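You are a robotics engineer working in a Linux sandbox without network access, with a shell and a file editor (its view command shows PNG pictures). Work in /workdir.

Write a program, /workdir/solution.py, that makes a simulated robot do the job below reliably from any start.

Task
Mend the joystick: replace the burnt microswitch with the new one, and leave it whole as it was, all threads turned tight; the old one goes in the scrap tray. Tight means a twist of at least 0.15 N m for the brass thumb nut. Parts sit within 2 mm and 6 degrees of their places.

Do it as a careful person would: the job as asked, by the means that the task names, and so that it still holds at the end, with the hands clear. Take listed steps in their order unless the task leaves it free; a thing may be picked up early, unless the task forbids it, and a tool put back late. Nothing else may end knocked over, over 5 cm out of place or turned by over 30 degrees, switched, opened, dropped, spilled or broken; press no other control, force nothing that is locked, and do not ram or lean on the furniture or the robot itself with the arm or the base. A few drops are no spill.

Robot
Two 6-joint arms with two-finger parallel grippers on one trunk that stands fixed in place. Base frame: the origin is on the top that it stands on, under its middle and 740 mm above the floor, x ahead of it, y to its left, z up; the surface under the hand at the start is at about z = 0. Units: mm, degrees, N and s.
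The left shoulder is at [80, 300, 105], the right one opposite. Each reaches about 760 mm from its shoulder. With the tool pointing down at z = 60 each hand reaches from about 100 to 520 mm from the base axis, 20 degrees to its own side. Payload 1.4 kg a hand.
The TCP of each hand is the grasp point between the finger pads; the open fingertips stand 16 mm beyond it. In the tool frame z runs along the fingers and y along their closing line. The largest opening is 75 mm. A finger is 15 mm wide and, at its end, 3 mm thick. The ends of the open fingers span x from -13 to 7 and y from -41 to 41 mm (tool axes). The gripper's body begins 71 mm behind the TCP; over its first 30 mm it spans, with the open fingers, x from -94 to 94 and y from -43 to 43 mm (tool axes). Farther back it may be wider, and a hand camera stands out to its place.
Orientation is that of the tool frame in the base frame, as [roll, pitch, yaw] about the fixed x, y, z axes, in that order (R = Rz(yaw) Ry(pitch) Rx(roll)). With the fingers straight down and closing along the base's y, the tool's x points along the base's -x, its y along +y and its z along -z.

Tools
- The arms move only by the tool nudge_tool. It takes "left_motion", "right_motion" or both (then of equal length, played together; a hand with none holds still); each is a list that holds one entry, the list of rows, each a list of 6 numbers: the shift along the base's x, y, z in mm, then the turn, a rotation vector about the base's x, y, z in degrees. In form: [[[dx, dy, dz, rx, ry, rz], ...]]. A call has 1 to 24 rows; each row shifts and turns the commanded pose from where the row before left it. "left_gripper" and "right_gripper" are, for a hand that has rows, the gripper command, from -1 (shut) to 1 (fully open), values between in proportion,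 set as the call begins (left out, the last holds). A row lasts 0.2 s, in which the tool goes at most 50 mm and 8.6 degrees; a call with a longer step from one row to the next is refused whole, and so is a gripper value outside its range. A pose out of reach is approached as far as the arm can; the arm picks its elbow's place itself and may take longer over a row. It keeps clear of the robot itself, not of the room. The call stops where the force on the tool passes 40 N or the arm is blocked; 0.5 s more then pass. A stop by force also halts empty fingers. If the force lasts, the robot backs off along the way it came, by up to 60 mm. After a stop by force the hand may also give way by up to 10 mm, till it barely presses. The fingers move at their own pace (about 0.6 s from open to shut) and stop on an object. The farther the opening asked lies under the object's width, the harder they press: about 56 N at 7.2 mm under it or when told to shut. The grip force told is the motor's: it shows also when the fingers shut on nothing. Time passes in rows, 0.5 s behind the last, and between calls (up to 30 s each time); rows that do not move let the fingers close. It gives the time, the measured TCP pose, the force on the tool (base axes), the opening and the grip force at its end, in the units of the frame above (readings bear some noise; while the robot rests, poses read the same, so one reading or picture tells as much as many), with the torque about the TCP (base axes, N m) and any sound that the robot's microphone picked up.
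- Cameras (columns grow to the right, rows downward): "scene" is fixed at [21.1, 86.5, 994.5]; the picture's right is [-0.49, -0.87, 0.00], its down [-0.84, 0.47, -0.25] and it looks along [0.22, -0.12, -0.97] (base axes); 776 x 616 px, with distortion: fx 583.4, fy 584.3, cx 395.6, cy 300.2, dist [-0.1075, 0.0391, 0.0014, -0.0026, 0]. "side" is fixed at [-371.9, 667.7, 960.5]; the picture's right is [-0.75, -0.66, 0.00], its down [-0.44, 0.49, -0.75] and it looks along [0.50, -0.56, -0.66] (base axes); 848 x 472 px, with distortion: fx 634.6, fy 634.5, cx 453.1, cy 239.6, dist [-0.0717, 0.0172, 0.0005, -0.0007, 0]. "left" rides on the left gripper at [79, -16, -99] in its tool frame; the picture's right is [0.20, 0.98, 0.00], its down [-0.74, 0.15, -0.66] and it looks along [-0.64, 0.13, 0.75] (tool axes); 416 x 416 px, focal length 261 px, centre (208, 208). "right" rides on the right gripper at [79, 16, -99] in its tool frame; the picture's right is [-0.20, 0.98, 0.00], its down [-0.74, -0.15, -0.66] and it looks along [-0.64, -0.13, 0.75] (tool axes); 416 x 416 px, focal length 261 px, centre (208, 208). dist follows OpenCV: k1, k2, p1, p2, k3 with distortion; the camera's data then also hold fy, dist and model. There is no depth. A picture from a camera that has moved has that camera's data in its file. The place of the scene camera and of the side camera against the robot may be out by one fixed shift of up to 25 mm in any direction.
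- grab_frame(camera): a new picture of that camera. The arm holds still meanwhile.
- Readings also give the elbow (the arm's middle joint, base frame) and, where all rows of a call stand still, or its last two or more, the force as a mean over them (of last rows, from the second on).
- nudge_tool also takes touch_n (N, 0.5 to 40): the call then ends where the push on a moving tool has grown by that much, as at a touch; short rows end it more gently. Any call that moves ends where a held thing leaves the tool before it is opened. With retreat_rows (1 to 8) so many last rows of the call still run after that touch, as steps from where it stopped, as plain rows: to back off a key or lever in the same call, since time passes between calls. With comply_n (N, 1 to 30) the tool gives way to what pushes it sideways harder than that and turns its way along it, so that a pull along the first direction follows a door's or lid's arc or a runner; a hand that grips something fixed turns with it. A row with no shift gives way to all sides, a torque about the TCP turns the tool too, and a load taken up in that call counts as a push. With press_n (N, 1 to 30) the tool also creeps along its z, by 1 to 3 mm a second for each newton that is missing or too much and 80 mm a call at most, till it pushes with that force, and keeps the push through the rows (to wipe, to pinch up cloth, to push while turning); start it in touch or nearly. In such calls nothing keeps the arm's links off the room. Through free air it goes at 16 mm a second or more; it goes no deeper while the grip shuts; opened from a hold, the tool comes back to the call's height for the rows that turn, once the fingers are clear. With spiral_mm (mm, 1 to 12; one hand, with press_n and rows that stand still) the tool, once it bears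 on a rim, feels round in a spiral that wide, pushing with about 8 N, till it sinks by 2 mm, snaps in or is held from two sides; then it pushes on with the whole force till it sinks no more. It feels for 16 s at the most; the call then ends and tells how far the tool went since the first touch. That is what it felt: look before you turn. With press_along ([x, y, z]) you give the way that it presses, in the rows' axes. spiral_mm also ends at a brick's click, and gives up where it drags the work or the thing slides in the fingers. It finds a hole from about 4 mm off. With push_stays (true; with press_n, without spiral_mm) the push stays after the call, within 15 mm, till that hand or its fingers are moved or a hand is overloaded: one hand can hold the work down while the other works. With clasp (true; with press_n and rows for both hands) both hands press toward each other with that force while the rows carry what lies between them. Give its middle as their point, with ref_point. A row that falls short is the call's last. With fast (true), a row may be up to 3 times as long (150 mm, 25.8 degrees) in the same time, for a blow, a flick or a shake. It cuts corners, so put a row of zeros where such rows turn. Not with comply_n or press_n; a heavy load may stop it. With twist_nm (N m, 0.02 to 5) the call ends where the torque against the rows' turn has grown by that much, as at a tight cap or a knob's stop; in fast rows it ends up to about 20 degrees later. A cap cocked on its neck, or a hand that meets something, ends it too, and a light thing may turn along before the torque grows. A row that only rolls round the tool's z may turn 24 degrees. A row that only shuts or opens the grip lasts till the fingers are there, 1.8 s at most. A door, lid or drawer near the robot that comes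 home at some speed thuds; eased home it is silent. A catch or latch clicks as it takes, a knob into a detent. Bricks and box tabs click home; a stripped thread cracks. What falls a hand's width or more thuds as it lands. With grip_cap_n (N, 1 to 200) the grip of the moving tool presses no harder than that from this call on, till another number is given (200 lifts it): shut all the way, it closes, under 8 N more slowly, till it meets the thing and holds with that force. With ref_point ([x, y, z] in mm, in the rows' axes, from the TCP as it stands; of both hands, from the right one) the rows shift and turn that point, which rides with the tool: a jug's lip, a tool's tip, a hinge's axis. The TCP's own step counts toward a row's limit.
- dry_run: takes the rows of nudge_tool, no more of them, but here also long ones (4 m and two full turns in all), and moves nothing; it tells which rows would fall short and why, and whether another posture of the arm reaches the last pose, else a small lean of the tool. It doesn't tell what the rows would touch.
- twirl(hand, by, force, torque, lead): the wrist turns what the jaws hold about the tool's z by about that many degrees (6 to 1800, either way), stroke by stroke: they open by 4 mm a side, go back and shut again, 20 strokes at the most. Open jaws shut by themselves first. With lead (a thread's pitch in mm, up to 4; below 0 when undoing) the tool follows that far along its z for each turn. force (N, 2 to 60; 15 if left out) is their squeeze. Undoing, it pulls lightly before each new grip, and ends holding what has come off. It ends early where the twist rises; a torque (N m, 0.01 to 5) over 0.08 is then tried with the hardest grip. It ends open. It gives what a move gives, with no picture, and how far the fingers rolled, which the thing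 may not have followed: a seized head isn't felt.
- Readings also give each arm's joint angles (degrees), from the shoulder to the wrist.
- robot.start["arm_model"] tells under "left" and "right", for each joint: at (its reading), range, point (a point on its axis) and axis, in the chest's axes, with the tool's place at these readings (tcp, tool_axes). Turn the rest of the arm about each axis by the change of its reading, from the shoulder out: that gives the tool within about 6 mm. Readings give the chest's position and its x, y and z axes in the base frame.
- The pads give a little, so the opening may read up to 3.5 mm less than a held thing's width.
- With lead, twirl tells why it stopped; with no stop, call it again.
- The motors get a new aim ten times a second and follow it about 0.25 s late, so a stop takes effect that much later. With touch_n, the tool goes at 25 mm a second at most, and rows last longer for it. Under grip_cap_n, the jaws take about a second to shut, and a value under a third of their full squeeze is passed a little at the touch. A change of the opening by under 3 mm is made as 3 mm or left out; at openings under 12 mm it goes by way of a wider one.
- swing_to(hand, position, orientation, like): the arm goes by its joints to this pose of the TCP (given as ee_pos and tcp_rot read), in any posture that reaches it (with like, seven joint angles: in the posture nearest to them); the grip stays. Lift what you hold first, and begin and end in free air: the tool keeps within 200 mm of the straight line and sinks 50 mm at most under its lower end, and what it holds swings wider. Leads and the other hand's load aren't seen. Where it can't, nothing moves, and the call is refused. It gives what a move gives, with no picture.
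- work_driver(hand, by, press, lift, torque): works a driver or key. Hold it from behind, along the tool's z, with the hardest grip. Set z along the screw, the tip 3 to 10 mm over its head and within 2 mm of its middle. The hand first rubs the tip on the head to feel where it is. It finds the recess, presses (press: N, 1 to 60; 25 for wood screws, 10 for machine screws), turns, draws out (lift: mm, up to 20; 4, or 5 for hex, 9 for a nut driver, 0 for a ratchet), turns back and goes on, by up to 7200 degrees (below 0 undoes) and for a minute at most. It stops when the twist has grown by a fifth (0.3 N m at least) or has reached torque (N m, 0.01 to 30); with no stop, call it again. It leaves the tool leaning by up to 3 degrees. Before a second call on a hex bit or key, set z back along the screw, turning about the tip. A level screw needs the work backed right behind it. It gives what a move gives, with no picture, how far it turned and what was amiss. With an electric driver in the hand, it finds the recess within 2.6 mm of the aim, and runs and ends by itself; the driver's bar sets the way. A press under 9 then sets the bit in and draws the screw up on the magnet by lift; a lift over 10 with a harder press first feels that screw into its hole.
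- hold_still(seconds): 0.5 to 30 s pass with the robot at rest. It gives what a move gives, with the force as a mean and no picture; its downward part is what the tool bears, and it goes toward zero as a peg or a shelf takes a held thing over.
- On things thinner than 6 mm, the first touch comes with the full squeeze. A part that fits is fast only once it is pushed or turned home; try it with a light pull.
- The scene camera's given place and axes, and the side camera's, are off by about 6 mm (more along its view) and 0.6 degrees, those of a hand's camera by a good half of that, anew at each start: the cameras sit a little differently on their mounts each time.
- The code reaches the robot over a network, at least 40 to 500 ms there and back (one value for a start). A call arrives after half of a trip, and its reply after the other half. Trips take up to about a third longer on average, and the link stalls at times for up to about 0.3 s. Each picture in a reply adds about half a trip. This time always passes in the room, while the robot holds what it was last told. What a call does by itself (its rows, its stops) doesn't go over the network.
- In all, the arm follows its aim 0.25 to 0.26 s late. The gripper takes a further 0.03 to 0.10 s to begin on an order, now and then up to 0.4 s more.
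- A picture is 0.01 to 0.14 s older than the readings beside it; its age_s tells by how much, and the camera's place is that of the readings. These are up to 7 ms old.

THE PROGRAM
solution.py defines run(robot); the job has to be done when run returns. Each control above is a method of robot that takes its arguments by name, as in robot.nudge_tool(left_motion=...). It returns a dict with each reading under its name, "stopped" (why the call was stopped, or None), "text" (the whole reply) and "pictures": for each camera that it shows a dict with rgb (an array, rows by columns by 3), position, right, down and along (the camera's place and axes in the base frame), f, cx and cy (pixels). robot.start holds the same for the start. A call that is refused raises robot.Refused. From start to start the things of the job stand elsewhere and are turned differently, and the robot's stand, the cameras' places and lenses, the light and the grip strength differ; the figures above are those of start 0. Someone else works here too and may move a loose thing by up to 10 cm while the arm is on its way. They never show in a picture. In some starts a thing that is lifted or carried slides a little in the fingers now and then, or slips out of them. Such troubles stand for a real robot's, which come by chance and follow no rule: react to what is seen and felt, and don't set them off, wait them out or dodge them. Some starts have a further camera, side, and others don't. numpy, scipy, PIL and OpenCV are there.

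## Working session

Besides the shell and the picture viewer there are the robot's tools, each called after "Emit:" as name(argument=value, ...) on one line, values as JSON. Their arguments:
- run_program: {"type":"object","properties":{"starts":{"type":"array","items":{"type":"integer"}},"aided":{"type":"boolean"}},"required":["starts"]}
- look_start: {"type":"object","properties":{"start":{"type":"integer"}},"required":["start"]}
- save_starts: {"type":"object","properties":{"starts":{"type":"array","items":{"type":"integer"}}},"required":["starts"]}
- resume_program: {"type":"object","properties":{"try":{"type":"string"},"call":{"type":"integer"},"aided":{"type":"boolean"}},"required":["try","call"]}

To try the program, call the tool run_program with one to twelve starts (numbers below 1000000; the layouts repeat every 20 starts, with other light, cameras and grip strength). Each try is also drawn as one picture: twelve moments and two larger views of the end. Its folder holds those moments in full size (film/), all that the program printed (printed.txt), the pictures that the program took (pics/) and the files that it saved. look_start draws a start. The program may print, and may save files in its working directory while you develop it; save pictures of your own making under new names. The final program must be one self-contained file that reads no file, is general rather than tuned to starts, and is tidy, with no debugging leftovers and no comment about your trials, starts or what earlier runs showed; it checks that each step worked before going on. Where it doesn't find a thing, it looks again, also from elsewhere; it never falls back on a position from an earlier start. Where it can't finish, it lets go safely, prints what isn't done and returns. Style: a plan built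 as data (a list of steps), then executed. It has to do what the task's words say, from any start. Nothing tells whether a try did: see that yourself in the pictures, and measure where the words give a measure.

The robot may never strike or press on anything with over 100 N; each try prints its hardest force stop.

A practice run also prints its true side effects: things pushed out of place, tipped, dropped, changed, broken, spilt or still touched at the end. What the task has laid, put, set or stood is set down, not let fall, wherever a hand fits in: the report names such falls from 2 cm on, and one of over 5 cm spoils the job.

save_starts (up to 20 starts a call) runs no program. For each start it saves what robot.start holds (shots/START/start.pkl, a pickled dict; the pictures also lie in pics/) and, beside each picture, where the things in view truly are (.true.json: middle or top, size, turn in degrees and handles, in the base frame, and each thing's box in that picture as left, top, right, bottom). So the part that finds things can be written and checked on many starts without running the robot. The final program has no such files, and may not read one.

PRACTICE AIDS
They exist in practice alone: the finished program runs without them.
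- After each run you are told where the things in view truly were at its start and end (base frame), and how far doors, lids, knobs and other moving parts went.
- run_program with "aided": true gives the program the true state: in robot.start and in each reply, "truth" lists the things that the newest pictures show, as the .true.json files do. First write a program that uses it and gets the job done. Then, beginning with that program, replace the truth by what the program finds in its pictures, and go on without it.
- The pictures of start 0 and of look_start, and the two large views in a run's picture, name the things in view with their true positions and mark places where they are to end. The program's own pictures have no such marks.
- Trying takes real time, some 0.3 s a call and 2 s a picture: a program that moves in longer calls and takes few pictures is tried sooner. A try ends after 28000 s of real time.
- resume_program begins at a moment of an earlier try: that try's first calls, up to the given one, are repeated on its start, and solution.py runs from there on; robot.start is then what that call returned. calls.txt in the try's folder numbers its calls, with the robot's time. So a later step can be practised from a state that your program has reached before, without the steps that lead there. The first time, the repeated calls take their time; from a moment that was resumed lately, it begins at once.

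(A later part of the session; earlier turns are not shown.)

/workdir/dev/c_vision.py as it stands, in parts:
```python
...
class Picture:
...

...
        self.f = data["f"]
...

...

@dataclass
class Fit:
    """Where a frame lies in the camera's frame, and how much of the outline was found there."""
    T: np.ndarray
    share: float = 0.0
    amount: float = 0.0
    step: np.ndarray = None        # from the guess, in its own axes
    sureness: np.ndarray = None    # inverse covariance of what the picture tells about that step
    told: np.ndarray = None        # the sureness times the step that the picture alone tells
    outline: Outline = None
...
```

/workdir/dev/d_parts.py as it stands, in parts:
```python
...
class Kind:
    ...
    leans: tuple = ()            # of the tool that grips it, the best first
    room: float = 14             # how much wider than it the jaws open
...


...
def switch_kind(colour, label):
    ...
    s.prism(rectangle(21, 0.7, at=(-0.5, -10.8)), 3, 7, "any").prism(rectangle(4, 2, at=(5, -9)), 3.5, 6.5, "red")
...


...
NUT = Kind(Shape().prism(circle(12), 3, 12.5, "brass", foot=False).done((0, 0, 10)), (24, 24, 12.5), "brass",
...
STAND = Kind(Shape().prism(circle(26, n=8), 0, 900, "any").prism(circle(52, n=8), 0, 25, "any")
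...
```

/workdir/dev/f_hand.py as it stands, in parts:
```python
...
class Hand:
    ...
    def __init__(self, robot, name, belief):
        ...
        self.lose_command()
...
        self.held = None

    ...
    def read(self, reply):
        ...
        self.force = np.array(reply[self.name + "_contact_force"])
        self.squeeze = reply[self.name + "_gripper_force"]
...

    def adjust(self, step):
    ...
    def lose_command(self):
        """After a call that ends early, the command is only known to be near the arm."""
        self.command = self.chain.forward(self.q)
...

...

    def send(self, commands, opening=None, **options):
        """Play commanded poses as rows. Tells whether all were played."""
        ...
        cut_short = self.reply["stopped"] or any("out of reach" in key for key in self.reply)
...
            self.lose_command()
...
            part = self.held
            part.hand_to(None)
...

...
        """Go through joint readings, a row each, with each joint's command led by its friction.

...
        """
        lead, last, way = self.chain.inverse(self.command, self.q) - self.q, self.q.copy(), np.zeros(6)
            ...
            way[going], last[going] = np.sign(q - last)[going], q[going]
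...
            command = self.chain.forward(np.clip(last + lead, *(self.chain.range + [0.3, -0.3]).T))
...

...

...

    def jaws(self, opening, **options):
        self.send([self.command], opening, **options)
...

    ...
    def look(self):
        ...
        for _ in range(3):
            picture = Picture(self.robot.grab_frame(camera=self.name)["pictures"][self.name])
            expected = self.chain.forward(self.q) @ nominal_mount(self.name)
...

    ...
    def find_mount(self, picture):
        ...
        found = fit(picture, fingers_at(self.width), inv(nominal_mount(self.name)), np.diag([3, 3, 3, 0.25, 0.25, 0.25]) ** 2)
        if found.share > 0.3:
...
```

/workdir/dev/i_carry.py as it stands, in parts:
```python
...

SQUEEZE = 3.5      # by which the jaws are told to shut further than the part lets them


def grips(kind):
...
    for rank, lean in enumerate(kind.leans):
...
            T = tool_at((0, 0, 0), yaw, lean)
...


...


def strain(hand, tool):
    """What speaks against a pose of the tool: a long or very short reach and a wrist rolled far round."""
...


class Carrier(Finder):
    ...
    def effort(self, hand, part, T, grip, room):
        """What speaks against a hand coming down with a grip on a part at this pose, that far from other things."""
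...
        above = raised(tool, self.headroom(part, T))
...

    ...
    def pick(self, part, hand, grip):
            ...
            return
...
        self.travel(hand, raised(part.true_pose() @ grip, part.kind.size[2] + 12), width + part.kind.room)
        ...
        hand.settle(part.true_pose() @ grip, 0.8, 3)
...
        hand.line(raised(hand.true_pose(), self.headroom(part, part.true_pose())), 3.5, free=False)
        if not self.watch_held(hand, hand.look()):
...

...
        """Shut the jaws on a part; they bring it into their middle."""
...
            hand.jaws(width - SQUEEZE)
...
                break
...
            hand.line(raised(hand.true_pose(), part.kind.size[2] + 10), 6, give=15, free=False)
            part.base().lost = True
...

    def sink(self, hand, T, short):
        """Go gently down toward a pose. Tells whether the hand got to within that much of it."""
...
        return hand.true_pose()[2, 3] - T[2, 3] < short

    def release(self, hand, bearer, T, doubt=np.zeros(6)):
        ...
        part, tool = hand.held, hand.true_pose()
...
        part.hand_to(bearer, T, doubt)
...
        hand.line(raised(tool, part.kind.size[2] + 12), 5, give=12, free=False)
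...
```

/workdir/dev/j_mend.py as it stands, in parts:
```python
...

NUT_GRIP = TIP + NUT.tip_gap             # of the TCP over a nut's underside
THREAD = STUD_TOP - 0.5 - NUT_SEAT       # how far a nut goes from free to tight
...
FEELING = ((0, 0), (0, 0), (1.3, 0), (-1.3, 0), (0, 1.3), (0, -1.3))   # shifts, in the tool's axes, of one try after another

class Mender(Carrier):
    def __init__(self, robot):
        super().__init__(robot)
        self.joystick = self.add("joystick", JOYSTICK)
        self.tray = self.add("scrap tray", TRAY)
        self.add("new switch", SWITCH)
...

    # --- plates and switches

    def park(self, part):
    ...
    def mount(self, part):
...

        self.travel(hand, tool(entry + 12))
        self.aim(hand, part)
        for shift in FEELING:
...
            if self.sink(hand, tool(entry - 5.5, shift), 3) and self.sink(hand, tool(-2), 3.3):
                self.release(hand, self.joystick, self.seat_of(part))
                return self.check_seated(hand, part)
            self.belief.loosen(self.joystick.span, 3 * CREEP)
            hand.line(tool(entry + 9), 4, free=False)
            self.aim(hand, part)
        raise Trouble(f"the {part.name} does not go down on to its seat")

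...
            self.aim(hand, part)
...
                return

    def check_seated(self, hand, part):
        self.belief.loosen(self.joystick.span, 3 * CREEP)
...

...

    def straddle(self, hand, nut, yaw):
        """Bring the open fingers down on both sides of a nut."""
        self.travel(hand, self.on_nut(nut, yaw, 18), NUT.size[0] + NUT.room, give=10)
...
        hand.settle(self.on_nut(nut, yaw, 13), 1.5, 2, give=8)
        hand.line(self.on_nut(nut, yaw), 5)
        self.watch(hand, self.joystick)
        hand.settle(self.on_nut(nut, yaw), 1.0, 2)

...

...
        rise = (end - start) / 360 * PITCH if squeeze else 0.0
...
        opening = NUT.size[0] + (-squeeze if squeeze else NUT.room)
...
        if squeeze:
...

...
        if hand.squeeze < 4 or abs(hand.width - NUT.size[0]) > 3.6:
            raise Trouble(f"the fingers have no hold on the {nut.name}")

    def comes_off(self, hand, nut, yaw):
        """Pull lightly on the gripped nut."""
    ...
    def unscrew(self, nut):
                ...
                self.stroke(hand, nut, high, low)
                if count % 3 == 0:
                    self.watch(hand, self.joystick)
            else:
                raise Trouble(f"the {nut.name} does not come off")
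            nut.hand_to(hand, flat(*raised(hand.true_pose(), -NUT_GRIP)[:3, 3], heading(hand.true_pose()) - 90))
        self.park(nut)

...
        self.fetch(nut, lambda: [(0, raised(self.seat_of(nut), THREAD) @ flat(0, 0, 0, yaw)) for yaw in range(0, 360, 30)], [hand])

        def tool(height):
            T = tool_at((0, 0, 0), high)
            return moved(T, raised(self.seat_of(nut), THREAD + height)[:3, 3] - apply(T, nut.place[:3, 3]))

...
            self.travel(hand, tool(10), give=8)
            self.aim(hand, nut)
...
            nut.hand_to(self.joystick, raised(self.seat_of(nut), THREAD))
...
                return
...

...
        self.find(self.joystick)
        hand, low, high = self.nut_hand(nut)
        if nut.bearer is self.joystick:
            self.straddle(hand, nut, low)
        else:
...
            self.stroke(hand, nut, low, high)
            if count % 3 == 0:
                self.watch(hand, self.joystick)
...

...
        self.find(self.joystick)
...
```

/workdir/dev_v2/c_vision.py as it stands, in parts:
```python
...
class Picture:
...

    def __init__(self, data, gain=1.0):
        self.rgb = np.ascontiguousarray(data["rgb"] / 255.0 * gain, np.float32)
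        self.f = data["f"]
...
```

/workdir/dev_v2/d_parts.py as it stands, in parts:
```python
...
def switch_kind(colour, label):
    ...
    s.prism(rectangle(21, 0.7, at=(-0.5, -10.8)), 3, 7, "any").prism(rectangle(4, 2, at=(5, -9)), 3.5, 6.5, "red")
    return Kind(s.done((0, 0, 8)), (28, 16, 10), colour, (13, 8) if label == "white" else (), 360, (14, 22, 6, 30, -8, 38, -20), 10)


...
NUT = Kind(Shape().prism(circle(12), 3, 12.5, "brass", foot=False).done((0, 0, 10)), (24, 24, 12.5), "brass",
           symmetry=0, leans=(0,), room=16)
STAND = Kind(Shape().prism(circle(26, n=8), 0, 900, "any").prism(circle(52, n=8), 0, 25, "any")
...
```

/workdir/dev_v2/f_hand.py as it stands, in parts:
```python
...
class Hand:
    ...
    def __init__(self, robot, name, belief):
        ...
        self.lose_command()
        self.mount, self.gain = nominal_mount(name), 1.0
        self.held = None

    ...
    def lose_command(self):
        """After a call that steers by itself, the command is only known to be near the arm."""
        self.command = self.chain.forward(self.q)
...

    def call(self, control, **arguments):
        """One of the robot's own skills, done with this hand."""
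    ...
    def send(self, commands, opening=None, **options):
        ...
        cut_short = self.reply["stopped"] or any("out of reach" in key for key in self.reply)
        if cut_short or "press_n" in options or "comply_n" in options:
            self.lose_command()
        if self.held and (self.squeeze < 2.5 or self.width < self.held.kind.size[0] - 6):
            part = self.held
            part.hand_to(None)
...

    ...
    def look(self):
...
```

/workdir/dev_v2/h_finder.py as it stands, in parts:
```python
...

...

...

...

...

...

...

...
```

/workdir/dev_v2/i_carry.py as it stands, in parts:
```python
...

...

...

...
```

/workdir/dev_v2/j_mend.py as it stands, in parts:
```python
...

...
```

```bash
cd /workdir && cp -r dev dev_v2 && python3 - <<'E'
import re
def sub(path, old, new, count=1):
    s=open(path).read()
    assert s.count(old)>=1,(path,old)
    if count==1: assert s.count(old)==1,(path,old,s.count(old))
    open(path,'w').write(s.replace(old,new))
# ---- parts
P='dev/d_parts.py'
sub(P,'''    room: float = 14             # how much wider than it the jaws open
''','''    room: float = 14             # how much wider than it the jaws open
    tip_gap: float = 2.8         # of the fingertips over what it stands on
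    across: tuple = ()           # the most and the least that it measures, if it can be gripped across its y too
''')
sub(P,'''    return Kind(s.done((0, 0, 8)), (28, 16, 10), colour, (13, 8) if label == "white" else (), 360, (14, 22, 6, 30, -8, 38, -20), 10)
''','''    return Kind(s.done((0, 0, 8)), (28, 16, 10), colour, (13, 8) if label == "white" else (), symmetry=360,
                leans=(14, 22, 6, 30, -8, 38, -20), room=10, across=(24, 16))
''')
sub(P,"symmetry=0, leans=(0,), room=16)","symmetry=0, leans=(0,), room=16, tip_gap=4.2)")
# ---- vision
P='dev/c_vision.py'
sub(P,'''    def __init__(self, data, gain=1.0):
        self.rgb = np.ascontiguousarray(data["rgb"] / 255.0 * gain, np.float32)''','''    def __init__(self, data):
        self.rgb = np.ascontiguousarray(data["rgb"] / 255.0, np.float32)''')
# ---- hand
P='dev/f_hand.py'
sub(P,'''        self.mount, self.gain = nominal_mount(name), 1.0
''','''        self.mount, self.mount_weight = nominal_mount(name), 0.0
''')
sub(P,'''["pictures"][self.name], self.gain)''','''["pictures"][self.name])''')
sub(P,'''        self.squeeze = reply[self.name + "_gripper_force"]
''','''        self.squeeze = reply[self.name + "_gripper_force"]
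        self.twist = reply[self.name + "_ft_torque"][2]
''')
s=open(P).read()
a=s.index('    def call(self, control'); b=s.index('    def send(self')
s=s[:a]+s[b:]
open(P,'w').write(s)
sub(P,'''        if cut_short or "press_n" in options or "comply_n" in options:
            self.lose_command()
        if self.held and (self.squeeze < 2.5 or self.width < self.held.kind.size[0] - 6):
''','''        if cut_short:
            self.lose_command()
        if self.held and self.squeeze < 2.5:
''')
sub(P,'''"""After a call that steers by itself, the command''','''"""After a call that ends early, the command''')
sub(P,'''    def follow(self, path, free=True, wait=0, **options):
        """Go through joint readings, a row each, with each joint's command led by its friction."""''','''    def follow(self, path, free=True, steady=False, wait=0, **options):
        """Go through joint readings, a row each, with each joint's command led by its friction.

        A free move touches nothing, so it shows that friction. A steady one keeps the leads as they are.
        """''')
sub(P,'''            lead = np.where(way != 0, self.lag[:, 0] + way * self.lag[:, 1], lead)''','''            lead = lead if steady else np.where(way != 0, self.lag[:, 0] + way * self.lag[:, 1], lead)''')
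sub(P,'''    def jaws(self, opening''','''    def come_down(self, T):
        """Go to a true pose from a little above, with every joint under way, so that each time it ends alike."""
        above, end = self.joints_along([raised(T, 7), T], 8)
        J = self.chain.jacobian(end)[1]
        above = above + (0.6, 0, 0, 0, -0.9 * np.sign(J[:2, 0] @ J[:2, 4]), 1.5)
        self.follow([*np.linspace(self.q, above, 4)[1:], *(above + (end - above) * s for s in eased(5))], free=False)

    def jaws(self, opening''')
sub(P,'''        if found.share > 0.3:
            self.mount = inv(found.T)
        return found
''','''        if found.share > 0.3:
            self.mount_weight += found.amount
            self.mount = between(self.mount, inv(found.T), found.amount / self.mount_weight)
''')
# ---- carry
P='dev/i_carry.py'
s=open(P).read()
a=s.index('TIP_GAP = 2.8'); b=s.index('def strain(')
s=s[:a]+'''SQUEEZE = 3.5      # by which the jaws are told to shut further than the part lets them


def grips(kind):
    """Poses of the tool, in a part's frame, that hold it; each with what speaks against it."""
    costs = {-90: 0, 90: 60 * (kind.symmetry == 360)} if kind.symmetry else dict.fromkeys(range(0, 360, 30), 0)
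    costs.update({0: 500, 180: 500} if kind.across else {})
    for rank, lean in enumerate(kind.leans):
        for yaw, cost in costs.items():
            T = tool_at((0, 0, 0), yaw, lean)
            tip = (0, 0, kind.tip_gap + 5.7 * abs(np.sin(np.radians(lean))))
            yield cost + 40 * rank, moved(T, tip - apply(T, (0, 0, TIP)))


def widths(kind, grip):
    """What a part may measure between the pads, the most first."""
    return kind.across if kind.across and abs(grip[1, 1]) > 0.7 else kind.size[:1]


'''+s[b:]
open(P,'w').write(s)
sub(P,"tool, opening = T @ grip, part.kind.size[0] + part.kind.room","tool, opening = T @ grip, widths(part.kind, grip)[0] + part.kind.room")
sub(P,"base, width = part.base(), part.kind.size[0]","base, width = part.base(), widths(part.kind, grip)[0]")
sub(P,"        self.clasp(hand, part)\n","        self.clasp(hand, part, grip)\n")
sub(P,'''    def clasp(self, hand, part):
        """Shut the jaws on a part; they bring it into their middle."""
        width = part.kind.size[0]
        hand.jaws(width - SQUEEZE)
        if hand.squeeze < 4 or not width - SQUEEZE + 0.7 < hand.width < width + 2:
            hand.jaws(width + part.kind.room)
''','''    def clasp(self, hand, part, grip):
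        """Shut the jaws on a part; they bring it into their middle."""
        opening = hand.width
        for width in widths(part.kind, grip):
            hand.jaws(width - SQUEEZE)
            if hand.squeeze >= 4:
                break
        if hand.squeeze < 4 or hand.width > widths(part.kind, grip)[0] + 2:
            hand.jaws(opening)
''')
sub(P,"        hand.line(T, 2.5, free=False)\n        return hand.true","        hand.line(T, 2.5, free=False, steady=True)\n        return hand.true")
sub(P,"        hand.line(raised(tool, 0.3), free=False, opening=None)\n","        hand.line(raised(tool, 0.3), free=False)\n")
sub(P,"hand.jaws(part.kind.size[0] + part.kind.room)","hand.jaws(hand.width + part.kind.room + 1)")
E
sed -i 's/,gain=h.gain,/,/' tools/xp.py; sed -i "s/Picture(s\['data'\],s.get('gain',1))/Picture(s['data'])/" tools/shots.py
cat > /tmp/edit2.py <<'E'
P='/workdir/dev/j_mend.py'
s=open(P).read()
s=s.replace("NUT_GRIP = TIP + TIP_GAP                 #","NUT_GRIP = TIP + NUT.tip_gap             #")
a=s.index('        self.travel(hand, tool(entry + 12))'); b=s.index('    def check_seated(')
s=s[:a]+'''        self.travel(hand, tool(entry + 12))
        self.aim(hand, part)
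        for shift in FEELING:
            self.line_up(hand, part, lambda: tool(entry + 3, shift))
            if self.sink(hand, tool(entry - 5.5, shift), 3) and self.sink(hand, tool(-2), 3.3):
                self.release(hand, self.joystick, self.seat_of(part))
                return self.check_seated(hand, part)
            self.belief.loosen(self.joystick.span, 3 * CREEP)
            hand.line(tool(entry + 9), 4, free=False)
            self.aim(hand, part)
        raise Trouble(f"the {part.name} does not go down on to its seat")

    def line_up(self, hand, part, goal):
        """Come down to a goal again and again, allowing for each miss, till the held part's holes are in line."""
        allowance = np.zeros(6)
        for gain in (1.0, 0.6, 0.6, 0.6, 0.6):
            hand.come_down(moved(goal(), allowance))
            allowance += gain * np.clip(gap(goal(), hand.true_pose()), -3, 3)
            self.aim(hand, part)
            miss = gap(goal(), hand.true_pose())
            if norm(miss[:2]) + 0.006 * max(part.kind.size) * abs(miss[5]) < 0.75:
                return

'''+s[b:]
a=s.index('    def straddle(');b=s.index('    def stroke(')
s=s[:a]+'''    def gauge(self, hand, nut):
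        """See that a nut is on its stud, and how high."""
        found = self.match(hand, self.watch(hand, self.joystick), [nut], (0.8, 0.8, 3, 0.7, 0.7, 0))
        if not found.good:
            nut.hand_to(None)
            nut.lost = True
            raise Trouble(f"the {nut.name} is not on its stud")
        if abs(found.step[2]) > 1.5:
            nut.place[2, 3] = np.clip(nut.place[2, 3] + found.step[2], NUT_SEAT, NUT_SEAT + THREAD)

    def straddle(self, hand, nut, yaw):
        """Bring the open fingers down on both sides of a nut."""
        self.travel(hand, self.on_nut(nut, yaw, 18), NUT.size[0] + NUT.room, give=10)
        self.gauge(hand, nut)
        hand.settle(self.on_nut(nut, yaw, 13), 1.5, 2, give=8)
        hand.line(self.on_nut(nut, yaw), 5)
        self.watch(hand, self.joystick)
        hand.settle(self.on_nut(nut, yaw), 1.0, 2)

    def leave(self, hand):
        """Open the fingers round a nut and draw them up."""
        hand.jaws(NUT.size[0] + NUT.room)
        hand.line(raised(hand.true_pose(), 18), 6, give=15, free=False)

'''+s[b:]
a=s.index('    def stroke(');b=s.index('    def comes_off(')
s=s[:a]+'''    def stroke(self, hand, nut, start, end, squeeze=None, press=0.0):
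        """Roll round a nut's axis. With a squeeze the nut comes along its thread."""
        rise = (end - start) / 360 * PITCH if squeeze else 0.0
        poses = [self.on_nut(nut, start + (end - start) * s, rise * s - press) for s in eased(int(abs(end - start) / 20) + 1)]
        opening = NUT.size[0] + (-squeeze if squeeze else NUT.room)
        if not hand.follow(hand.joints_along(poses, 4), free=not squeeze, wait=1, opening=opening, fast=True):
            raise Trouble(f"the hand was stopped in turning the {nut.name}")
        if squeeze:
            self.check_hold(hand, nut)
            nut.place[2, 3] = np.clip(nut.place[2, 3] + rise, NUT_SEAT, NUT_SEAT + THREAD)

    def check_hold(self, hand, nut):
        if hand.squeeze < 4 or abs(hand.width - NUT.size[0]) > 3.6:
            raise Trouble(f"the fingers have no hold on the {nut.name}")

'''+s[b:]
s=s.replace("                nut.place[2, 3] = min(nut.place[2, 3], NUT_SEAT + THREAD)\n","")
s=s.replace('''                if count % 3 == 0:
                    self.watch(hand, self.joystick)
            else:
                raise Trouble(f"the {nut.name} does not come off")
''','''                if count % 3 == 0:
                    self.watch(hand, self.joystick)
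            else:
                raise Trouble(f"the {nut.name} does not come off")
''')
a=s.index('    def start_nut(')
s=s[:a]+'''    def start_nut(self, nut, hand, low, high):
        """Set a nut on its stud and turn it till the thread holds it against a pull."""
        self.fetch(nut, lambda: [(0, raised(self.seat_of(nut), THREAD) @ flat(0, 0, 0, yaw)) for yaw in range(0, 360, 30)], [hand])

        def tool(height):
            T = tool_at((0, 0, 0), high)
            return moved(T, raised(self.seat_of(nut), THREAD + height)[:3, 3] - apply(T, nut.place[:3, 3]))

        for _ in range(4):
            self.travel(hand, tool(10), give=8)
            self.aim(hand, nut)
            hand.settle(tool(4), 1.2, 2, pace=3)
            hand.line(tool(-4), 2, free=False)
            grip = nut.place
            nut.hand_to(self.joystick, raised(self.seat_of(nut), THREAD))
            self.stroke(hand, nut, high, low, 3, press=3)
            if not self.comes_off(hand, nut, low):
                return
            nut.hand_to(hand, hand.true_pose() @ grip)
        raise Trouble(f"the thread does not take the {nut.name}")

    def screw_on(self, nut):
        """Run a nut down its stud."""
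        self.find(self.joystick)
        hand, low, high = self.nut_hand(nut)
        if nut.bearer is self.joystick:
            self.straddle(hand, nut, low)
        else:
            self.start_nut(nut, hand, low, high)
        for count in range(int((nut.place[2, 3] - NUT_SEAT) / PITCH * 360 / (high - low)) + 1):
            self.stroke(hand, nut, low, high)
            if count % 3 == 0:
                self.watch(hand, self.joystick)
            self.stroke(hand, nut, high, low, 3)
        self.leave(hand)

    def tighten(self, nut):
        """Turn a nut with the hardest grip till it has borne well over the twist that is asked for a good way."""
        self.find(self.joystick)
        if nut.bearer is not self.joystick:
            self.screw_on(nut)
        hand, low, high = self.nut_hand(nut)
        start = min((low + high) / 2 + 60, high)
        for _ in range(8):
            self.straddle(hand, nut, start)
            hand.jaws(0)
            twists = []
            for yaw in np.arange(start - 12, low, -12):
                hand.follow(hand.joints_along([self.on_nut(nut, yaw + back) for back in (8, 3, 0)], 4), free=False)
                self.check_hold(hand, nut)
                twists.append(hand.twist)
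                if len(twists) > 5 and np.mean(twists[-6:]) > 1.8 * TIGHT and np.mean(twists[-2:]) > 1.8 * TIGHT:
                    return self.leave(hand)
            self.leave(hand)
        raise Trouble(f"the {nut.name} does not get tight")
'''
s=s.replace("FEELING = (","TIGHT = 0.15                             # N m\nFEELING = (")
open(P,'w').write(s)
E
python3 /tmp/edit2.py; grep -n "tight " runs/013_start*/dev.txt | awk '{print $1,$2,$6}' | sed 's/runs.013_//; s/.dev.txt:[0-9]*:tight//' | awk '{a[$1]=a[$1]" "$3} END{for(k in a) print k,a[k]}'
```

```text
start0  0.14 0.2 0.28 0.31 0.34 0.38 0.42 0.36 0.34 0.3 0.25 0.2 0.28 0.29 0.31 0.38 0.32 0.33 0.23 0.2
start1  0.18 0.24 0.28 0.25 0.31 0.29 0.3 0.33 0.38 0.3 0.35 0.37 0.38 0.44 0.45 0.36 0.38 0.35 0.39 0.39
start2  0.29 0.27 0.23 0.29 0.34 0.4 0.51 0.54 0.44 0.36 0.29 0.18 0.24 0.45 0.47 0.44 0.39 0.33 0.27 0.28
start5  0.17 0.22 0.23 0.23 0.27 0.39 0.3 0.27 0.31 0.35 0.36 0.38 0.14 0.16 0.14 0.22 0.09 0.15 0.13 0.17
start8  0.28 -0.03 0.06 0.13 0.01 0.0 0.0 0.02 0.04 0.01 -0.02 -0.01 -0.03 0.04 0.03 -0.01 0.01 0.05 0.01 0.0
start13  0.16 0.19 0.27 0.39 0.42 0.43 0.53 0.38 0.32 0.3 0.22 0.38 0.35 0.34 0.37 0.38 0.41 0.32 0.26 0.14
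```

```bash
cd /workdir && grep "tight \|loose " runs/013_start5/dev.txt | cut -c1-120; cat runs/013_start5/printed.txt | tail -5 | cut -c1-600
```

```text
tight 4 lag 1.06 M 0.17 58.2 None [(144.0, [248.0, 135.0]), (-90.0, [248.0, 90.0])]
tight 8 lag 1.67 M 0.22 58.0 None [(144.0, [248.0, 135.0]), (-90.0, [248.0, 90.0])]
tight 12 lag 2.37 M 0.23 58.0 None [(143.0, [248.0, 135.0]), (-90.0, [248.0, 90.0])]
tight 16 lag 2.17 M 0.23 58.3 None [(139.0, [248.0, 135.0]), (-90.0, [248.0, 90.0])]
tight 20 lag 2.58 M 0.27 58.1 None [(136.0, [248.0, 135.0]), (-90.0, [248.0, 90.0])]
tight 24 lag 3.18 M 0.39 58.0 None [(134.0, [248.0, 135.0]), (-90.0, [248.0, 90.0])]
tight 28 lag 2.58 M 0.3 57.9 None [(130.0, [248.0, 135.0]), (-90.0, [248.0, 90.0])]
tight 32 lag 2.68 M 0.27 58.3 None [(127.0, [248.0, 135.0]), (-90.0, [248.0, 90.0])]
tight 36 lag 2.68 M 0.31 58.1 None [(123.0, [248.0, 135.0]), (-90.0, [248.0, 90.0])]
tight 40 lag 2.78 M 0.35 58.0 None [(119.0, [248.0, 135.0]), (-90.0, [248.0, 90.0])]
tight 44 lag 3.29 M 0.36 58.1 None [(116.0, [248.0, 135.0]), (-90.0, [248.0, 90.0])]
tight 48 lag 3.29 M 0.38 58.2 None [(112.0, [248.0, 135.0]), (-90.0, [248.0, 90.0])]
tight 52 lag 1.39 M 0.14 58.1 None [(106.0, [248.0, 135.0]), (-90.0, [248.0, 90.0])]
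tight 56 lag 0.99 M 0.16 58.4 None [(102.0, [248.0, 135.0]), (-90.0, [248.0, 90.0])]
tight 60 lag 1.09 M 0.14 57.8 None [(98.0, [248.0, 135.0]), (-90.0, [248.0, 90.0])]
tight 64 lag 1.99 M 0.22 58.0 None [(95.0, [248.0, 135.0]), (-90.0, [248.0, 90.0])]
tight 68 lag 1.49 M 0.09 58.0 None [(90.0, [248.0, 135.0]), (-90.0, [248.0, 90.0])]
tight 72 lag 1.29 M 0.15 58.0 None [(86.0, [248.0, 135.0]), (-90.0, [248.0, 90.0])]
tight 76 lag 1.29 M 0.13 58.0 None [(82.0, [248.0, 135.0]), (-90.0, [248.0, 90.0])]
tight 80 lag 2.19 M 0.17 57.9 None [(80.0, [248.0, 135.0]), (-90.0, [248.0, 90.0])]
loose 4 lag -0.97 M -0.12 57.4 None [(80.0, [248.0, 135.0]), (-90.0, [248.0, 90.0])]
loose 8 lag -1.66 M -0.19 57.6 None [(80.0, [248.0, 135.0]), (-90.0, [248.0, 90.0])]
loose 12 lag -2.26 M -0.23 57.5 None [(80.0, [248.0, 135.0]), (-90.0, [248.0, 90.0])]
loose 16 lag -2.76 M -0.35 58.1 None [(82.0, [248.0, 135.0]), (-90.0, [248.0, 90.0])]
loose 20 lag -3.36 M -0.42 58.6 None [(84.0, [248.0, 135.0]), (-90.0, [248.0, 90.0])]
loose 24 lag -2.96 M -0.38 57.7 None [(88.0, [248.0, 135.0]), (-90.0, [248.0, 90.0])]
loose 28 lag -3.56 M -0.43 58.0 None [(89.0, [248.0, 135.0]), (-90.0, [248.0, 90.0])]
loose 32 lag -2.55 M -0.37 58.0 None [(89.0, [248.0, 135.0]), (-90.0, [248.0, 90.0])]
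loose 36 lag -2.05 M -0.29 58.1 None [(89.0, [248.0, 135.0]), (-90.0, [248.0, 90.0])]
loose 40 lag -0.95 M -0.16 58.3 None [(89.0, [248.0, 135.0]), (-90.0, [248.0, 90.0])]
```

```bash
cd /workdir && for r in 013_start0 013_start2 013_start13 013_start8 014_start0 014_start5; do echo $r; grep "tight \|loose " runs/$r/dev.txt | sed -E 's/.* M ([-0-9.]+) .*None \[\(([-0-9]+)\.0.*/\2:\1/' | cut -c1-12 | tr '\n' ' '; echo; done; grep "truth" runs/013_start{0,2,5,13}/dev.txt | awk -F'brass' '{print substr($1,6,12),$2,$3}' | cut -c1-110 | sed -n '4,9p;13,18p;22,27p'
```

```text
013_start0
123:0.14 123:0.2 122:0.28 119:0.31 117:0.34 114:0.38 113:0.42 113:0.36 113:0.34 112:0.3 112:0.25 112:0.2 112:0.28 112:0.29 112:0.31 111:0.38 111:0.32 111:0.33 111:0.23 111:0.2 111:-0.38 111:-0.35 112:-0.35 112:-0.3 112:-0.21 112:-0.26 112:-0.32 113:-0.29 113:-0.31 113:-0.3 
013_start2
-76:0.29 -77:0.27 -77:0.23 -77:0.29 -78:0.34 -80:0.4 -83:0.51 -85:0.54 -86:0.44 -86:0.36 -86:0.29 -86:0.18 -86:0.24 -86:0.45 -87:0.47 -87:0.44 -87:0.39 -87:0.33 -87:0.27 -88:0.28 -87:-0.16 -87:-0.4 -87:-0.38 -87:-0.41 -87:-0.32 -86:-0.25 -86:-0.29 -86:-0.33 -85:-0.39 -81:-0.37 
013_start13
-146:0.16 -146:0.19 -146:0.27 -148:0.39 -151:0.42 -153:0.43 -154:0.53 -154:0.38 -154:0.32 -154:0.3 -155:0.22 -155:0.38 -155:0.35 -155:0.34 -155:0.37 -156:0.38 -156:0.41 -156:0.32 -156:0.26 -156:0.14 -156:-0.25 -156:-0.45 -156:-0.42 -155:-0.3 -155:-0.17 -155:-0.25 -155:-0.18 -155:-0.28 -154:-0.38 -154:-0.38 
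013_start8
-66:0.28 -66:-0.03 -66:0.06 -66:0.13 -66:0.01 -66:0.0 -66:0.0 -66:0.02 -66:0.04 -66:0.01 -66:-0.02 -66:-0.01 -66:-0.03 -66:0.04 -66:0.03 -66:-0.01 -66:0.01 -66:0.05 -66:0.01 -66:0.0 -66:0.0 -66:-0.03 -66:0.03 -66:0.01 -66:-0.02 -66:-0.01 -66:-0.01 -66:0.0 -66:0.0 -66:-0.04 
014_start0
-88:-0.12 -85:-0.13 -82:-0.06 -79:-0.09 -76:-0.07 -73:-0.03 -70:-0.05 -66:-0.07 -63:-0.06 -60:-0.06 -57:-0.04 -54:-0.03 -51:-0.01 -48:0.0 -44:-0.04 -42:0.0 -44:0.02 -46:0.01 -49:0.02 -52:-0.01 -55:0.03 -57:0.0 -60:0.0 -64:0.05 -67:0.07 -69:0.08 -72:0.04 -75:0.05 -78:0.08 -81:0.1 -83:0.12 -86:0.09 -89:0.12 -92:0.19 -94:0.18 -97:0.19 -100:0.22 -102:0.28 -104:0.31 -106:0.4 -108:0.38 -110:0.38 -111:0.46 -111:0.48 -111:0.37 -112:0.31 -112:0.31 -112:0.23 -112:0.23 -112:0.27 -112:0.26 -112:0.3 -112:-0.09 -112:-0.35 -112:-0.25 -112:-0.33 -112:-0.31 -107:-0.11 -104:-0.1 -101:-0.05 -98:-0.04 -95:-0.08 -92:-0.04 -88:-0.11 -86:-0.03 -83:-0.08 
014_start5
-88:-0.15 -86:-0.09 -83:-0.05 -80:-0.08 -77:-0.07 -73:-0.09 -71:-0.06 -68:-0.09 -65:-0.04 -62:-0.04 -59:-0.05 -56:0.01 -53:0.01 -50:-0.03 -47:0.0 -44:-0.04 -46:0.07 -50:0.03 -52:-0.02 -56:0.01 -58:0.05 -62:0.08 -65:0.06 -68:0.1 -71:0.02 -74:0.08 -76:0.06 -80:0.04 -82:0.11 -85:0.17 -88:0.11 -91:0.16 -94:0.16 -96:0.17 -99:0.2 -102:0.21 -104:0.26 -107:0.36 -107:0.29 -107:0.23 -107:0.11 -107:0.12 -107:0.19 -107:0.27 -110:0.24 -113:0.25 -115:0.21 -118:0.23 -121:0.26 -124:0.23 -124:0.42 -126:0.29 -126:-0.1 -126:-0.14 -126:-0.19 -126:-0.27 -126:-0.41 -126:-0.43 -125:-0.46 -123:-0.1 -120:-0.13 -117:-0.14 -113:-0.08 -110:-0.07 -107:-0.05 -104:-0.06 
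013_start0/d  ', [248.0, 35.0, 128.0], -170.0, 0), ('  ', [248.0, -55.0, 128.0], -90.0, 0), ('arcade', [248.0,
013_start0/d  ', [248.0, 35.0, 128.0], 125.0, 0), ('  ', [248.0, -55.0, 128.0], -90.0, 0), ('arcade', [248.0, 
013_start0/d  ', [248.0, 35.0, 128.0], 123.0, 0), ('  ', [248.0, -55.0, 128.0], -90.0, 0), ('arcade', [248.0, 
013_start0/d  ', [248.0, 35.0, 128.0], 123.0, 0), ('  ', [248.0, -55.0, 128.0], -90.0, 0), ('arcade', [248.0, 
013_start2/d  ', [252.0, 135.0, 137.0], 65.0, 0), ('  ', [248.0, 45.0, 128.0], -90.0, 0), ('arcade', [248.0, 9
013_start2/d  ', [251.0, 136.0, 136.0], 65.0, 1), ('  ', [248.0, 45.0, 128.0], -90.0, 0), ('arcade', [248.0, 9
013_start2/d  ', [249.0, 135.0, 128.0], -75.0, 0), ('  ', [249.0, 45.0, 128.0], -90.0, 0), ('arcade', [249.0, 
013_start2/d  ', [249.0, 135.0, 128.0], -75.0, 0), ('  ', [249.0, 45.0, 128.0], -90.0, 0), ('arcade', [249.0, 
013_start5/d  ', [248.0, 135.0, 135.0], 174.0, 0), ('  ', [248.0, 45.0, 128.0], -90.0, 0), ('arcade', [248.0, 
013_start5/d  ', [248.0, 135.0, 134.0], 174.0, 0), ('  ', [248.0, 45.0, 128.0], -90.0, 0), ('arcade', [248.0, 
013_start5/d  ', [248.0, 135.0, 133.0], -66.0, 0), ('  ', [248.0, 45.0, 128.0], -90.0, 0), ('arcade', [248.0, 
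013_start5/d  ', [248.0, 135.0, 128.0], 175.0, 0), ('  ', [248.0, 45.0, 128.0], -90.0, 0), ('arcade', [248.0, 
013_start13/  ', [248.0, -65.0, 128.0], -90.0, 0), ('  ', [246.0, -152.0, 136.0], 63.0, 2), ('arcade', [248.0,
013_start13/  ', [248.0, -65.0, 128.0], -90.0, 0), ('  ', [247.0, -152.0, 136.0], 63.0, 2), ('arcade', [248.0,
013_start13/  ', [248.0, -65.0, 128.0], -90.0, 0), ('  ', [248.0, -155.0, 134.0], -177.0, 0), ('arcade', [248.
013_start13/  ', [249.0, -65.0, 128.0], -90.0, 0), ('  ', [248.0, -155.0, 128.0], 37.0, 0), ('arcade', [248.0,
013_start13/  ', [249.0, -65.0, 128.0], -90.0, 0), ('  ', [248.0, -155.0, 128.0], -145.0, 0), ('arcade', [248.
013_start13/  ', [249.0, -65.0, 128.0], -90.0, 0), ('  ', [248.0, -155.0, 128.0], -145.0, 0), ('arcade', [249.
```

```bash
cd /workdir && python3 - <<'E'
def sub(path, old, new):
    s=open(path).read()
    assert s.count(old)==1,(path,old,s.count(old))
    open(path,'w').write(s.replace(old,new))
P='dev/j_mend.py'
sub(P,"if len(twists) > 5 and np.mean(twists[-6:]) > 1.8 * TIGHT and np.mean(twists[-2:]) > 1.8 * TIGHT:","if sum(twist > 1.35 * TIGHT for twist in twists) >= 5 and max(twists[-2:]) > 1.7 * TIGHT:")
sub(P,'"""Turn a nut with the hardest grip till it has borne well over the twist that is asked for a good way."""','"""Turn a nut with the hardest grip till, for a good way, it has borne more than the twist that is asked."""')
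sub(P,'''        self.joystick = self.add("joystick", JOYSTICK)
''','')
sub(P,'''    # --- plates and switches
''','''    # --- looking over the work

    def survey(self):
        """Look round with both hands, and then closely at the joystick, the tray and the new switch."""
        views, pictures = [], []
        for hand in self.hands:
            hand.find_mount(hand.look())
            self.go(hand, self.station(hand, STATIONS[0]), None, 35)
        for hand in self.hands:
            pictures.append(hand.look())
            hand.find_mount(pictures[-1])
            views.append((pictures[-1], hand.camera(), sum(self.scenery(hand), [])))
        self.map_board(views)
        wanted = (self.joystick, self.tray, self.named("new switch"))
        for thing in wanted:
            sightings = [sighting for hand, picture in zip(self.hands, pictures) for sighting in self.spot(hand, picture, thing)]
            if sightings:
                thing.place = max(sightings, key=lambda sighting: sighting.agrees).T
        for thing in wanted:
            self.find(thing)

    def review(self):
        """Look at the joystick from both sides and into the tray."""
        for name in ("left nut", "right nut"):
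            nut = self.named(name)
            hand, top = self.nut_hand(nut)[0], nut.heart()[:3, 3]
            self.find(self.joystick)
            if self.over(hand, top, hand.bearing(top), 50):
                self.gauge(hand, nut)
                if nut.bearer is not self.joystick or nut.place[2, 3] > NUT_SEAT + 1.5:
                    raise Trouble(f"the {nut.name} is not down on the guard")

    def withdraw(self):
        for hand in self.hands:
            self.rest(hand)

    # --- plates and switches
''')
P='dev/h_finder.py'
s=open(P).read()
a=s.index('    def rate(self'); b=s.index('    def uppermost(')
s=s[:a]+'''    def rate(self, hand, picture, thing, guess):
        """Fit a thing from a guessed pose, whose distance from the camera is the least sure."""
        before, thing.place = thing.place, guess
        ray = apply(inv(thing.heart()), hand.camera()[:3, 3])
        doubt = np.diag(np.square(thing.telling((3, 3, 2, 1.5, 1.5, 6)))) + block_diag(np.outer(ray, ray) * 0.03 ** 2, np.zeros((3, 3)))
        found = self.match(hand, picture, self.group(thing), doubt)
        thing.adjust(found.step if found.good else np.zeros(6))
        lost, thing.lost = thing.lost, False
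        agrees = found.good * found.share * paint_share(self.colours(hand, picture, self.uppermost(thing)))
        if found.good:
            agrees *= np.exp(-0.02 * found.step @ np.linalg.solve(doubt + 1e-6 * np.eye(6), found.step))
        T = flat(*thing.place[:2, 3], guess[2, 3], yaw_of(thing.place))
        thing.place, thing.lost = before, lost
        return Sighting(agrees, T, guess, found)

'''+s[b:]
a=s.index('    def spot(self'); b=s.index('    def over(')
s=s[:a]+'''    def spot(self, hand, picture, thing):
        """Where a picture seems to show a thing, the likeliest place first."""
        upper = self.uppermost(thing)
        height = upper.kind.size[2] + (upper.place[2, 3] if upper is not thing else 0)
        hiding = sum(self.scenery(hand, [*self.group(thing), self.board]), [])
        sightings = []
        for x, y, yaw in patch_places(*from_above(picture, hand.camera(), BOARD_TOP + height, hiding), upper.kind):
            guesses = self.guesses(hand, thing, np.array([x, y, BOARD_TOP + height]), wrap(yaw, 180), height)
            sightings.append(max((self.rate(hand, picture, thing, guess) for guess in guesses), key=lambda s: s.agrees))
        return sorted((s for s in sightings if s.agrees > 0.2), key=lambda s: -s.agrees)

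'''+s[b:]
a=s.index('    def find(self')
s=s[:a]+'''    def close_look(self, thing, T, rise=45, turns=(0, -70)):
        """Look for a thing from just above a pose where it may be. Tells whether it was found."""
        thing.place = T
        top = thing.heart()[:3, 3]
        for turn in turns:
            hand = next((hand for hand in sorted(self.hands, key=lambda hand: hand.distance(top))
                         if self.over(hand, top, hand.bearing(top) + hand.side * turn, rise)), None)
            for sighting in self.spot(hand, hand.look(), thing)[:1] if hand else ():
                if sighting.agrees > 0.45 and norm(gap(sighting.T, T)[:2]) < 30:
                    thing.hand_to(None, sighting.guess, (30, 30, 0.3, 0.1, 0.1, 20))
                    self.learn(hand, thing, sighting.found)
                    return True
                if rise > 45 or norm(gap(sighting.T, T)[:2]) >= 30 and turns[1:]:
                    return self.close_look(thing, sighting.T, turns=turns[1:] or (turn,))
        return False

    def find(self, thing):
        """Make sure of a thing's place: if it is lost, look where it was, and then from station to station."""
        if not thing.lost:
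            return
        last = thing.place
        if last is not None and self.close_look(thing, last):
            return
        for hand, goal in self.outlooks(last):
            self.travel(hand, goal, give=35)
            for sighting in self.spot(hand, hand.look(), thing)[:2]:
                if self.close_look(thing, sighting.T):
                    return
        raise Trouble(f"the {thing.name} is nowhere to be seen")

    def outlooks(self, near):
        """The hands with their stations, first those that are nearest to a pose."""
        outlooks = [(hand, self.station(hand, station)) for station in STATIONS for hand in self.hands]
        return outlooks if near is None else sorted(outlooks, key=lambda outlook: norm(gap(outlook[1], near)[:2]))


'''
s=s.replace('''class Finder(Bench):''','''@dataclass
class Sighting:
    agrees: float        # how well edges and colours agree with the picture, from 0 to 1
    T: np.ndarray        # the thing's pose
    guess: np.ndarray    # the pose that the fit began from
    found: Fit


class Finder(Bench):''')
s=s.replace('''        self.beyond = self.add("room beyond the board", slab(200, 500, 270, "any"))
''','''        self.beyond = self.add("room beyond the board", slab(200, 500, 270, "any"))
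        self.joystick = self.add("joystick", JOYSTICK)
''')
open(P,'w').write(s)
open('dev/k_plan.py','w').write('''# ---------------------------------------------------------------- the plan

PLAN = [
    ("survey", None, "look over the bench"),
    ("unscrew", "left nut", "take off the left thumb nut"),
    ("unscrew", "right nut", "take off the right thumb nut"),
    ("park", "dust guard", "lift off the dust guard"),
    ("park", "gate plate", "lift off the gate plate"),
    ("park", "link board", "lift off the link board"),
    ("identify", "new switch", "tell which switch is burnt"),
    ("scrap", "burnt switch", "lay the burnt switch in the scrap tray"),
    ("mount", "new switch", "put in the new switch"),
    ("mount", "link board", "put back the link board"),
    ("mount", "gate plate", "put back the gate plate"),
    ("mount", "dust guard", "put back the dust guard"),
    ("screw_on", "right nut", "screw on the right thumb nut"),
    ("screw_on", "left nut", "screw on the left thumb nut"),
    ("tighten", "left nut", "tighten the left thumb nut"),
    ("tighten", "right nut", "tighten the right thumb nut"),
    ("review", None, "look over the result"),
    ("withdraw", None, "take the hands clear"),
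]
TRIES = 5


def attempt(mender, skill, name, troubles):
    """Do a step, again if need be. Tells whether it is done."""
    for _ in range(TRIES):
        try:
            getattr(mender, skill)(*([mender.named(name)] if name else []))
            return True
        except troubles as trouble:
            print(f"Trouble: {trouble}.")
        try:
            mender.recover()
        except troubles as trouble:
            print(f"Trouble: {trouble}.")
    return False


def run(robot):
    mender, troubles = Mender(robot), (Trouble, robot.Refused)
    for k, (skill, name, _) in enumerate(PLAN):
        if not attempt(mender, skill, name, troubles):
            for skill in ("let_go", "withdraw"):
                attempt(mender, skill, None, troubles)
            print("Not done:", "; ".join(words for _, _, words in PLAN[k:]))
            return
    print("The joystick is mended.")
''')
P='dev/j_mend.py'
sub(P,'''    def withdraw(self):
''','''    def recover(self):
        """After a trouble, open fingers that carry nothing, and draw a hand up from whatever it is close to."""
        for hand in self.hands:
            if hand.held is None and hand.squeeze >= 2.5:
                hand.jaws(hand.width + 14)
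            if self.clearance(hand, hand.true_pose(), hand.width) < 5:
                hand.line(raised(hand.true_pose(), 15), 5, give=15, free=False)

    def let_go(self):
        for hand in self.hands:
            if hand.held:
                self.park(hand.held)

    def withdraw(self):
''')
E
cat > /tmp/a.py <<'E'
import sys; sys.path.insert(0,'/workdir/tools')
from shots import *
def go(r):
    st,log,S=load(f'012_start{r}')
    b=Mender(Dummy(st)); pics=[]
    for h,s in zip(b.hands,(S[1],S[3])):
        d=s['state']['hands'][h.name=='right']; h.q,h.play,h.width=d['q'],d['play'],d['width']
        h.find_mount(S[0 if h.name=='left' else 2]['pic']); m=h.mount; h.find_mount(s['pic']); pics.append(s['pic'])
    b.map_board([(p,h.camera(),sum(b.scenery(h),[])) for h,p in zip(b.hands,pics)])
    t0=Mender(Dummy(st)); place_from_truth(t0,r)
    say(r,'board',b.board.place[:2,3].round(),round(yaw_of(b.board.place),1),np.round(b.board.kind.size),'true',t0.board.place[:2,3])
    for n in ('joystick','scrap tray','new switch'):
        t=b.named(n); ss=[(s,h) for h,p in zip(b.hands,pics) for s in b.spot(h,p,t)]
        T=t0.named(n).place
        say('   ',n,[(h.name[0],round(s.agrees,2),gap(s.T,T)[[0,1,2,5]].round().astype(int).tolist()) for s,h in ss] if T is not None else ss and '?')
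        if ss: t.place=max(ss,key=lambda s:s[0].agrees)[0].T
t=time.time()
for r in map(int,sys.argv[1:]): go(r)
say(time.time()-t)
E
python3 /tmp/a.py 0 1 2 3 5 6 > /tmp/o1 2>&1 & python3 /tmp/a.py 8 9 12 13 16 19 > /tmp/o2 2>&1; wait; cat /tmp/o1 /tmp/o2 | sed 's/np.float64//g'
```

```text
0 board [315. -10.] 2.5 [271. 602.  10.] true [320. -10.]
Traceback (most recent call last):
  File "/tmp/a.py", line 18, in <module>
    for r in map(int,sys.argv[1:]): go(r)
                                    ~~^^^
  File "/tmp/a.py", line 13, in go
    t=b.named(n); ss=[(s,h) for h,p in zip(b.hands,pics) for s in b.spot(h,p,t)]
                                                                  ~~~~~~^^^^^^^
  File "/tmp/allsrc.py", line 1192, in spot
    sightings.append(max((self.rate(hand, picture, thing, guess) for guess in guesses), key=lambda s: s.agrees))
                     ~~~^^^^^^^^^^^^^^^^^^^^^^^^^^^^^^^^^^^^^^^^^^^^^^^^^^^^^^^^^^^^^^^^^^^^^^^^^^^^^^^^^^^^^^^
  File "/tmp/allsrc.py", line 1192, in <genexpr>
    sightings.append(max((self.rate(hand, picture, thing, guess) for guess in guesses), key=lambda s: s.agrees))
                          ~~~~~~~~~^^^^^^^^^^^^^^^^^^^^^^^^^^^^^
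  File "<string>", line 46, in g
TypeError: <lambda>() missing 1 required positional argument: 'd'
8 board [325. -61.] -0.7 [312. 584.  10.] true [320. -60.]
Traceback (most recent call last):
  File "/tmp/a.py", line 18, in <module>
    for r in map(int,sys.argv[1:]): go(r)
                                    ~~^^^
  File "/tmp/a.py", line 13, in go
    t=b.named(n); ss=[(s,h) for h,p in zip(b.hands,pics) for s in b.spot(h,p,t)]
                                                                  ~~~~~~^^^^^^^
  File "/tmp/allsrc.py", line 1192, in spot
    sightings.append(max((self.rate(hand, picture, thing, guess) for guess in guesses), key=lambda s: s.agrees))
                     ~~~^^^^^^^^^^^^^^^^^^^^^^^^^^^^^^^^^^^^^^^^^^^^^^^^^^^^^^^^^^^^^^^^^^^^^^^^^^^^^^^^^^^^^^^
  File "/tmp/allsrc.py", line 1192, in <genexpr>
    sightings.append(max((self.rate(hand, picture, thing, guess) for guess in guesses), key=lambda s: s.agrees))
                          ~~~~~~~~~^^^^^^^^^^^^^^^^^^^^^^^^^^^^^
  File "<string>", line 46, in g
TypeError: <lambda>() missing 1 required positional argument: 'd'
```

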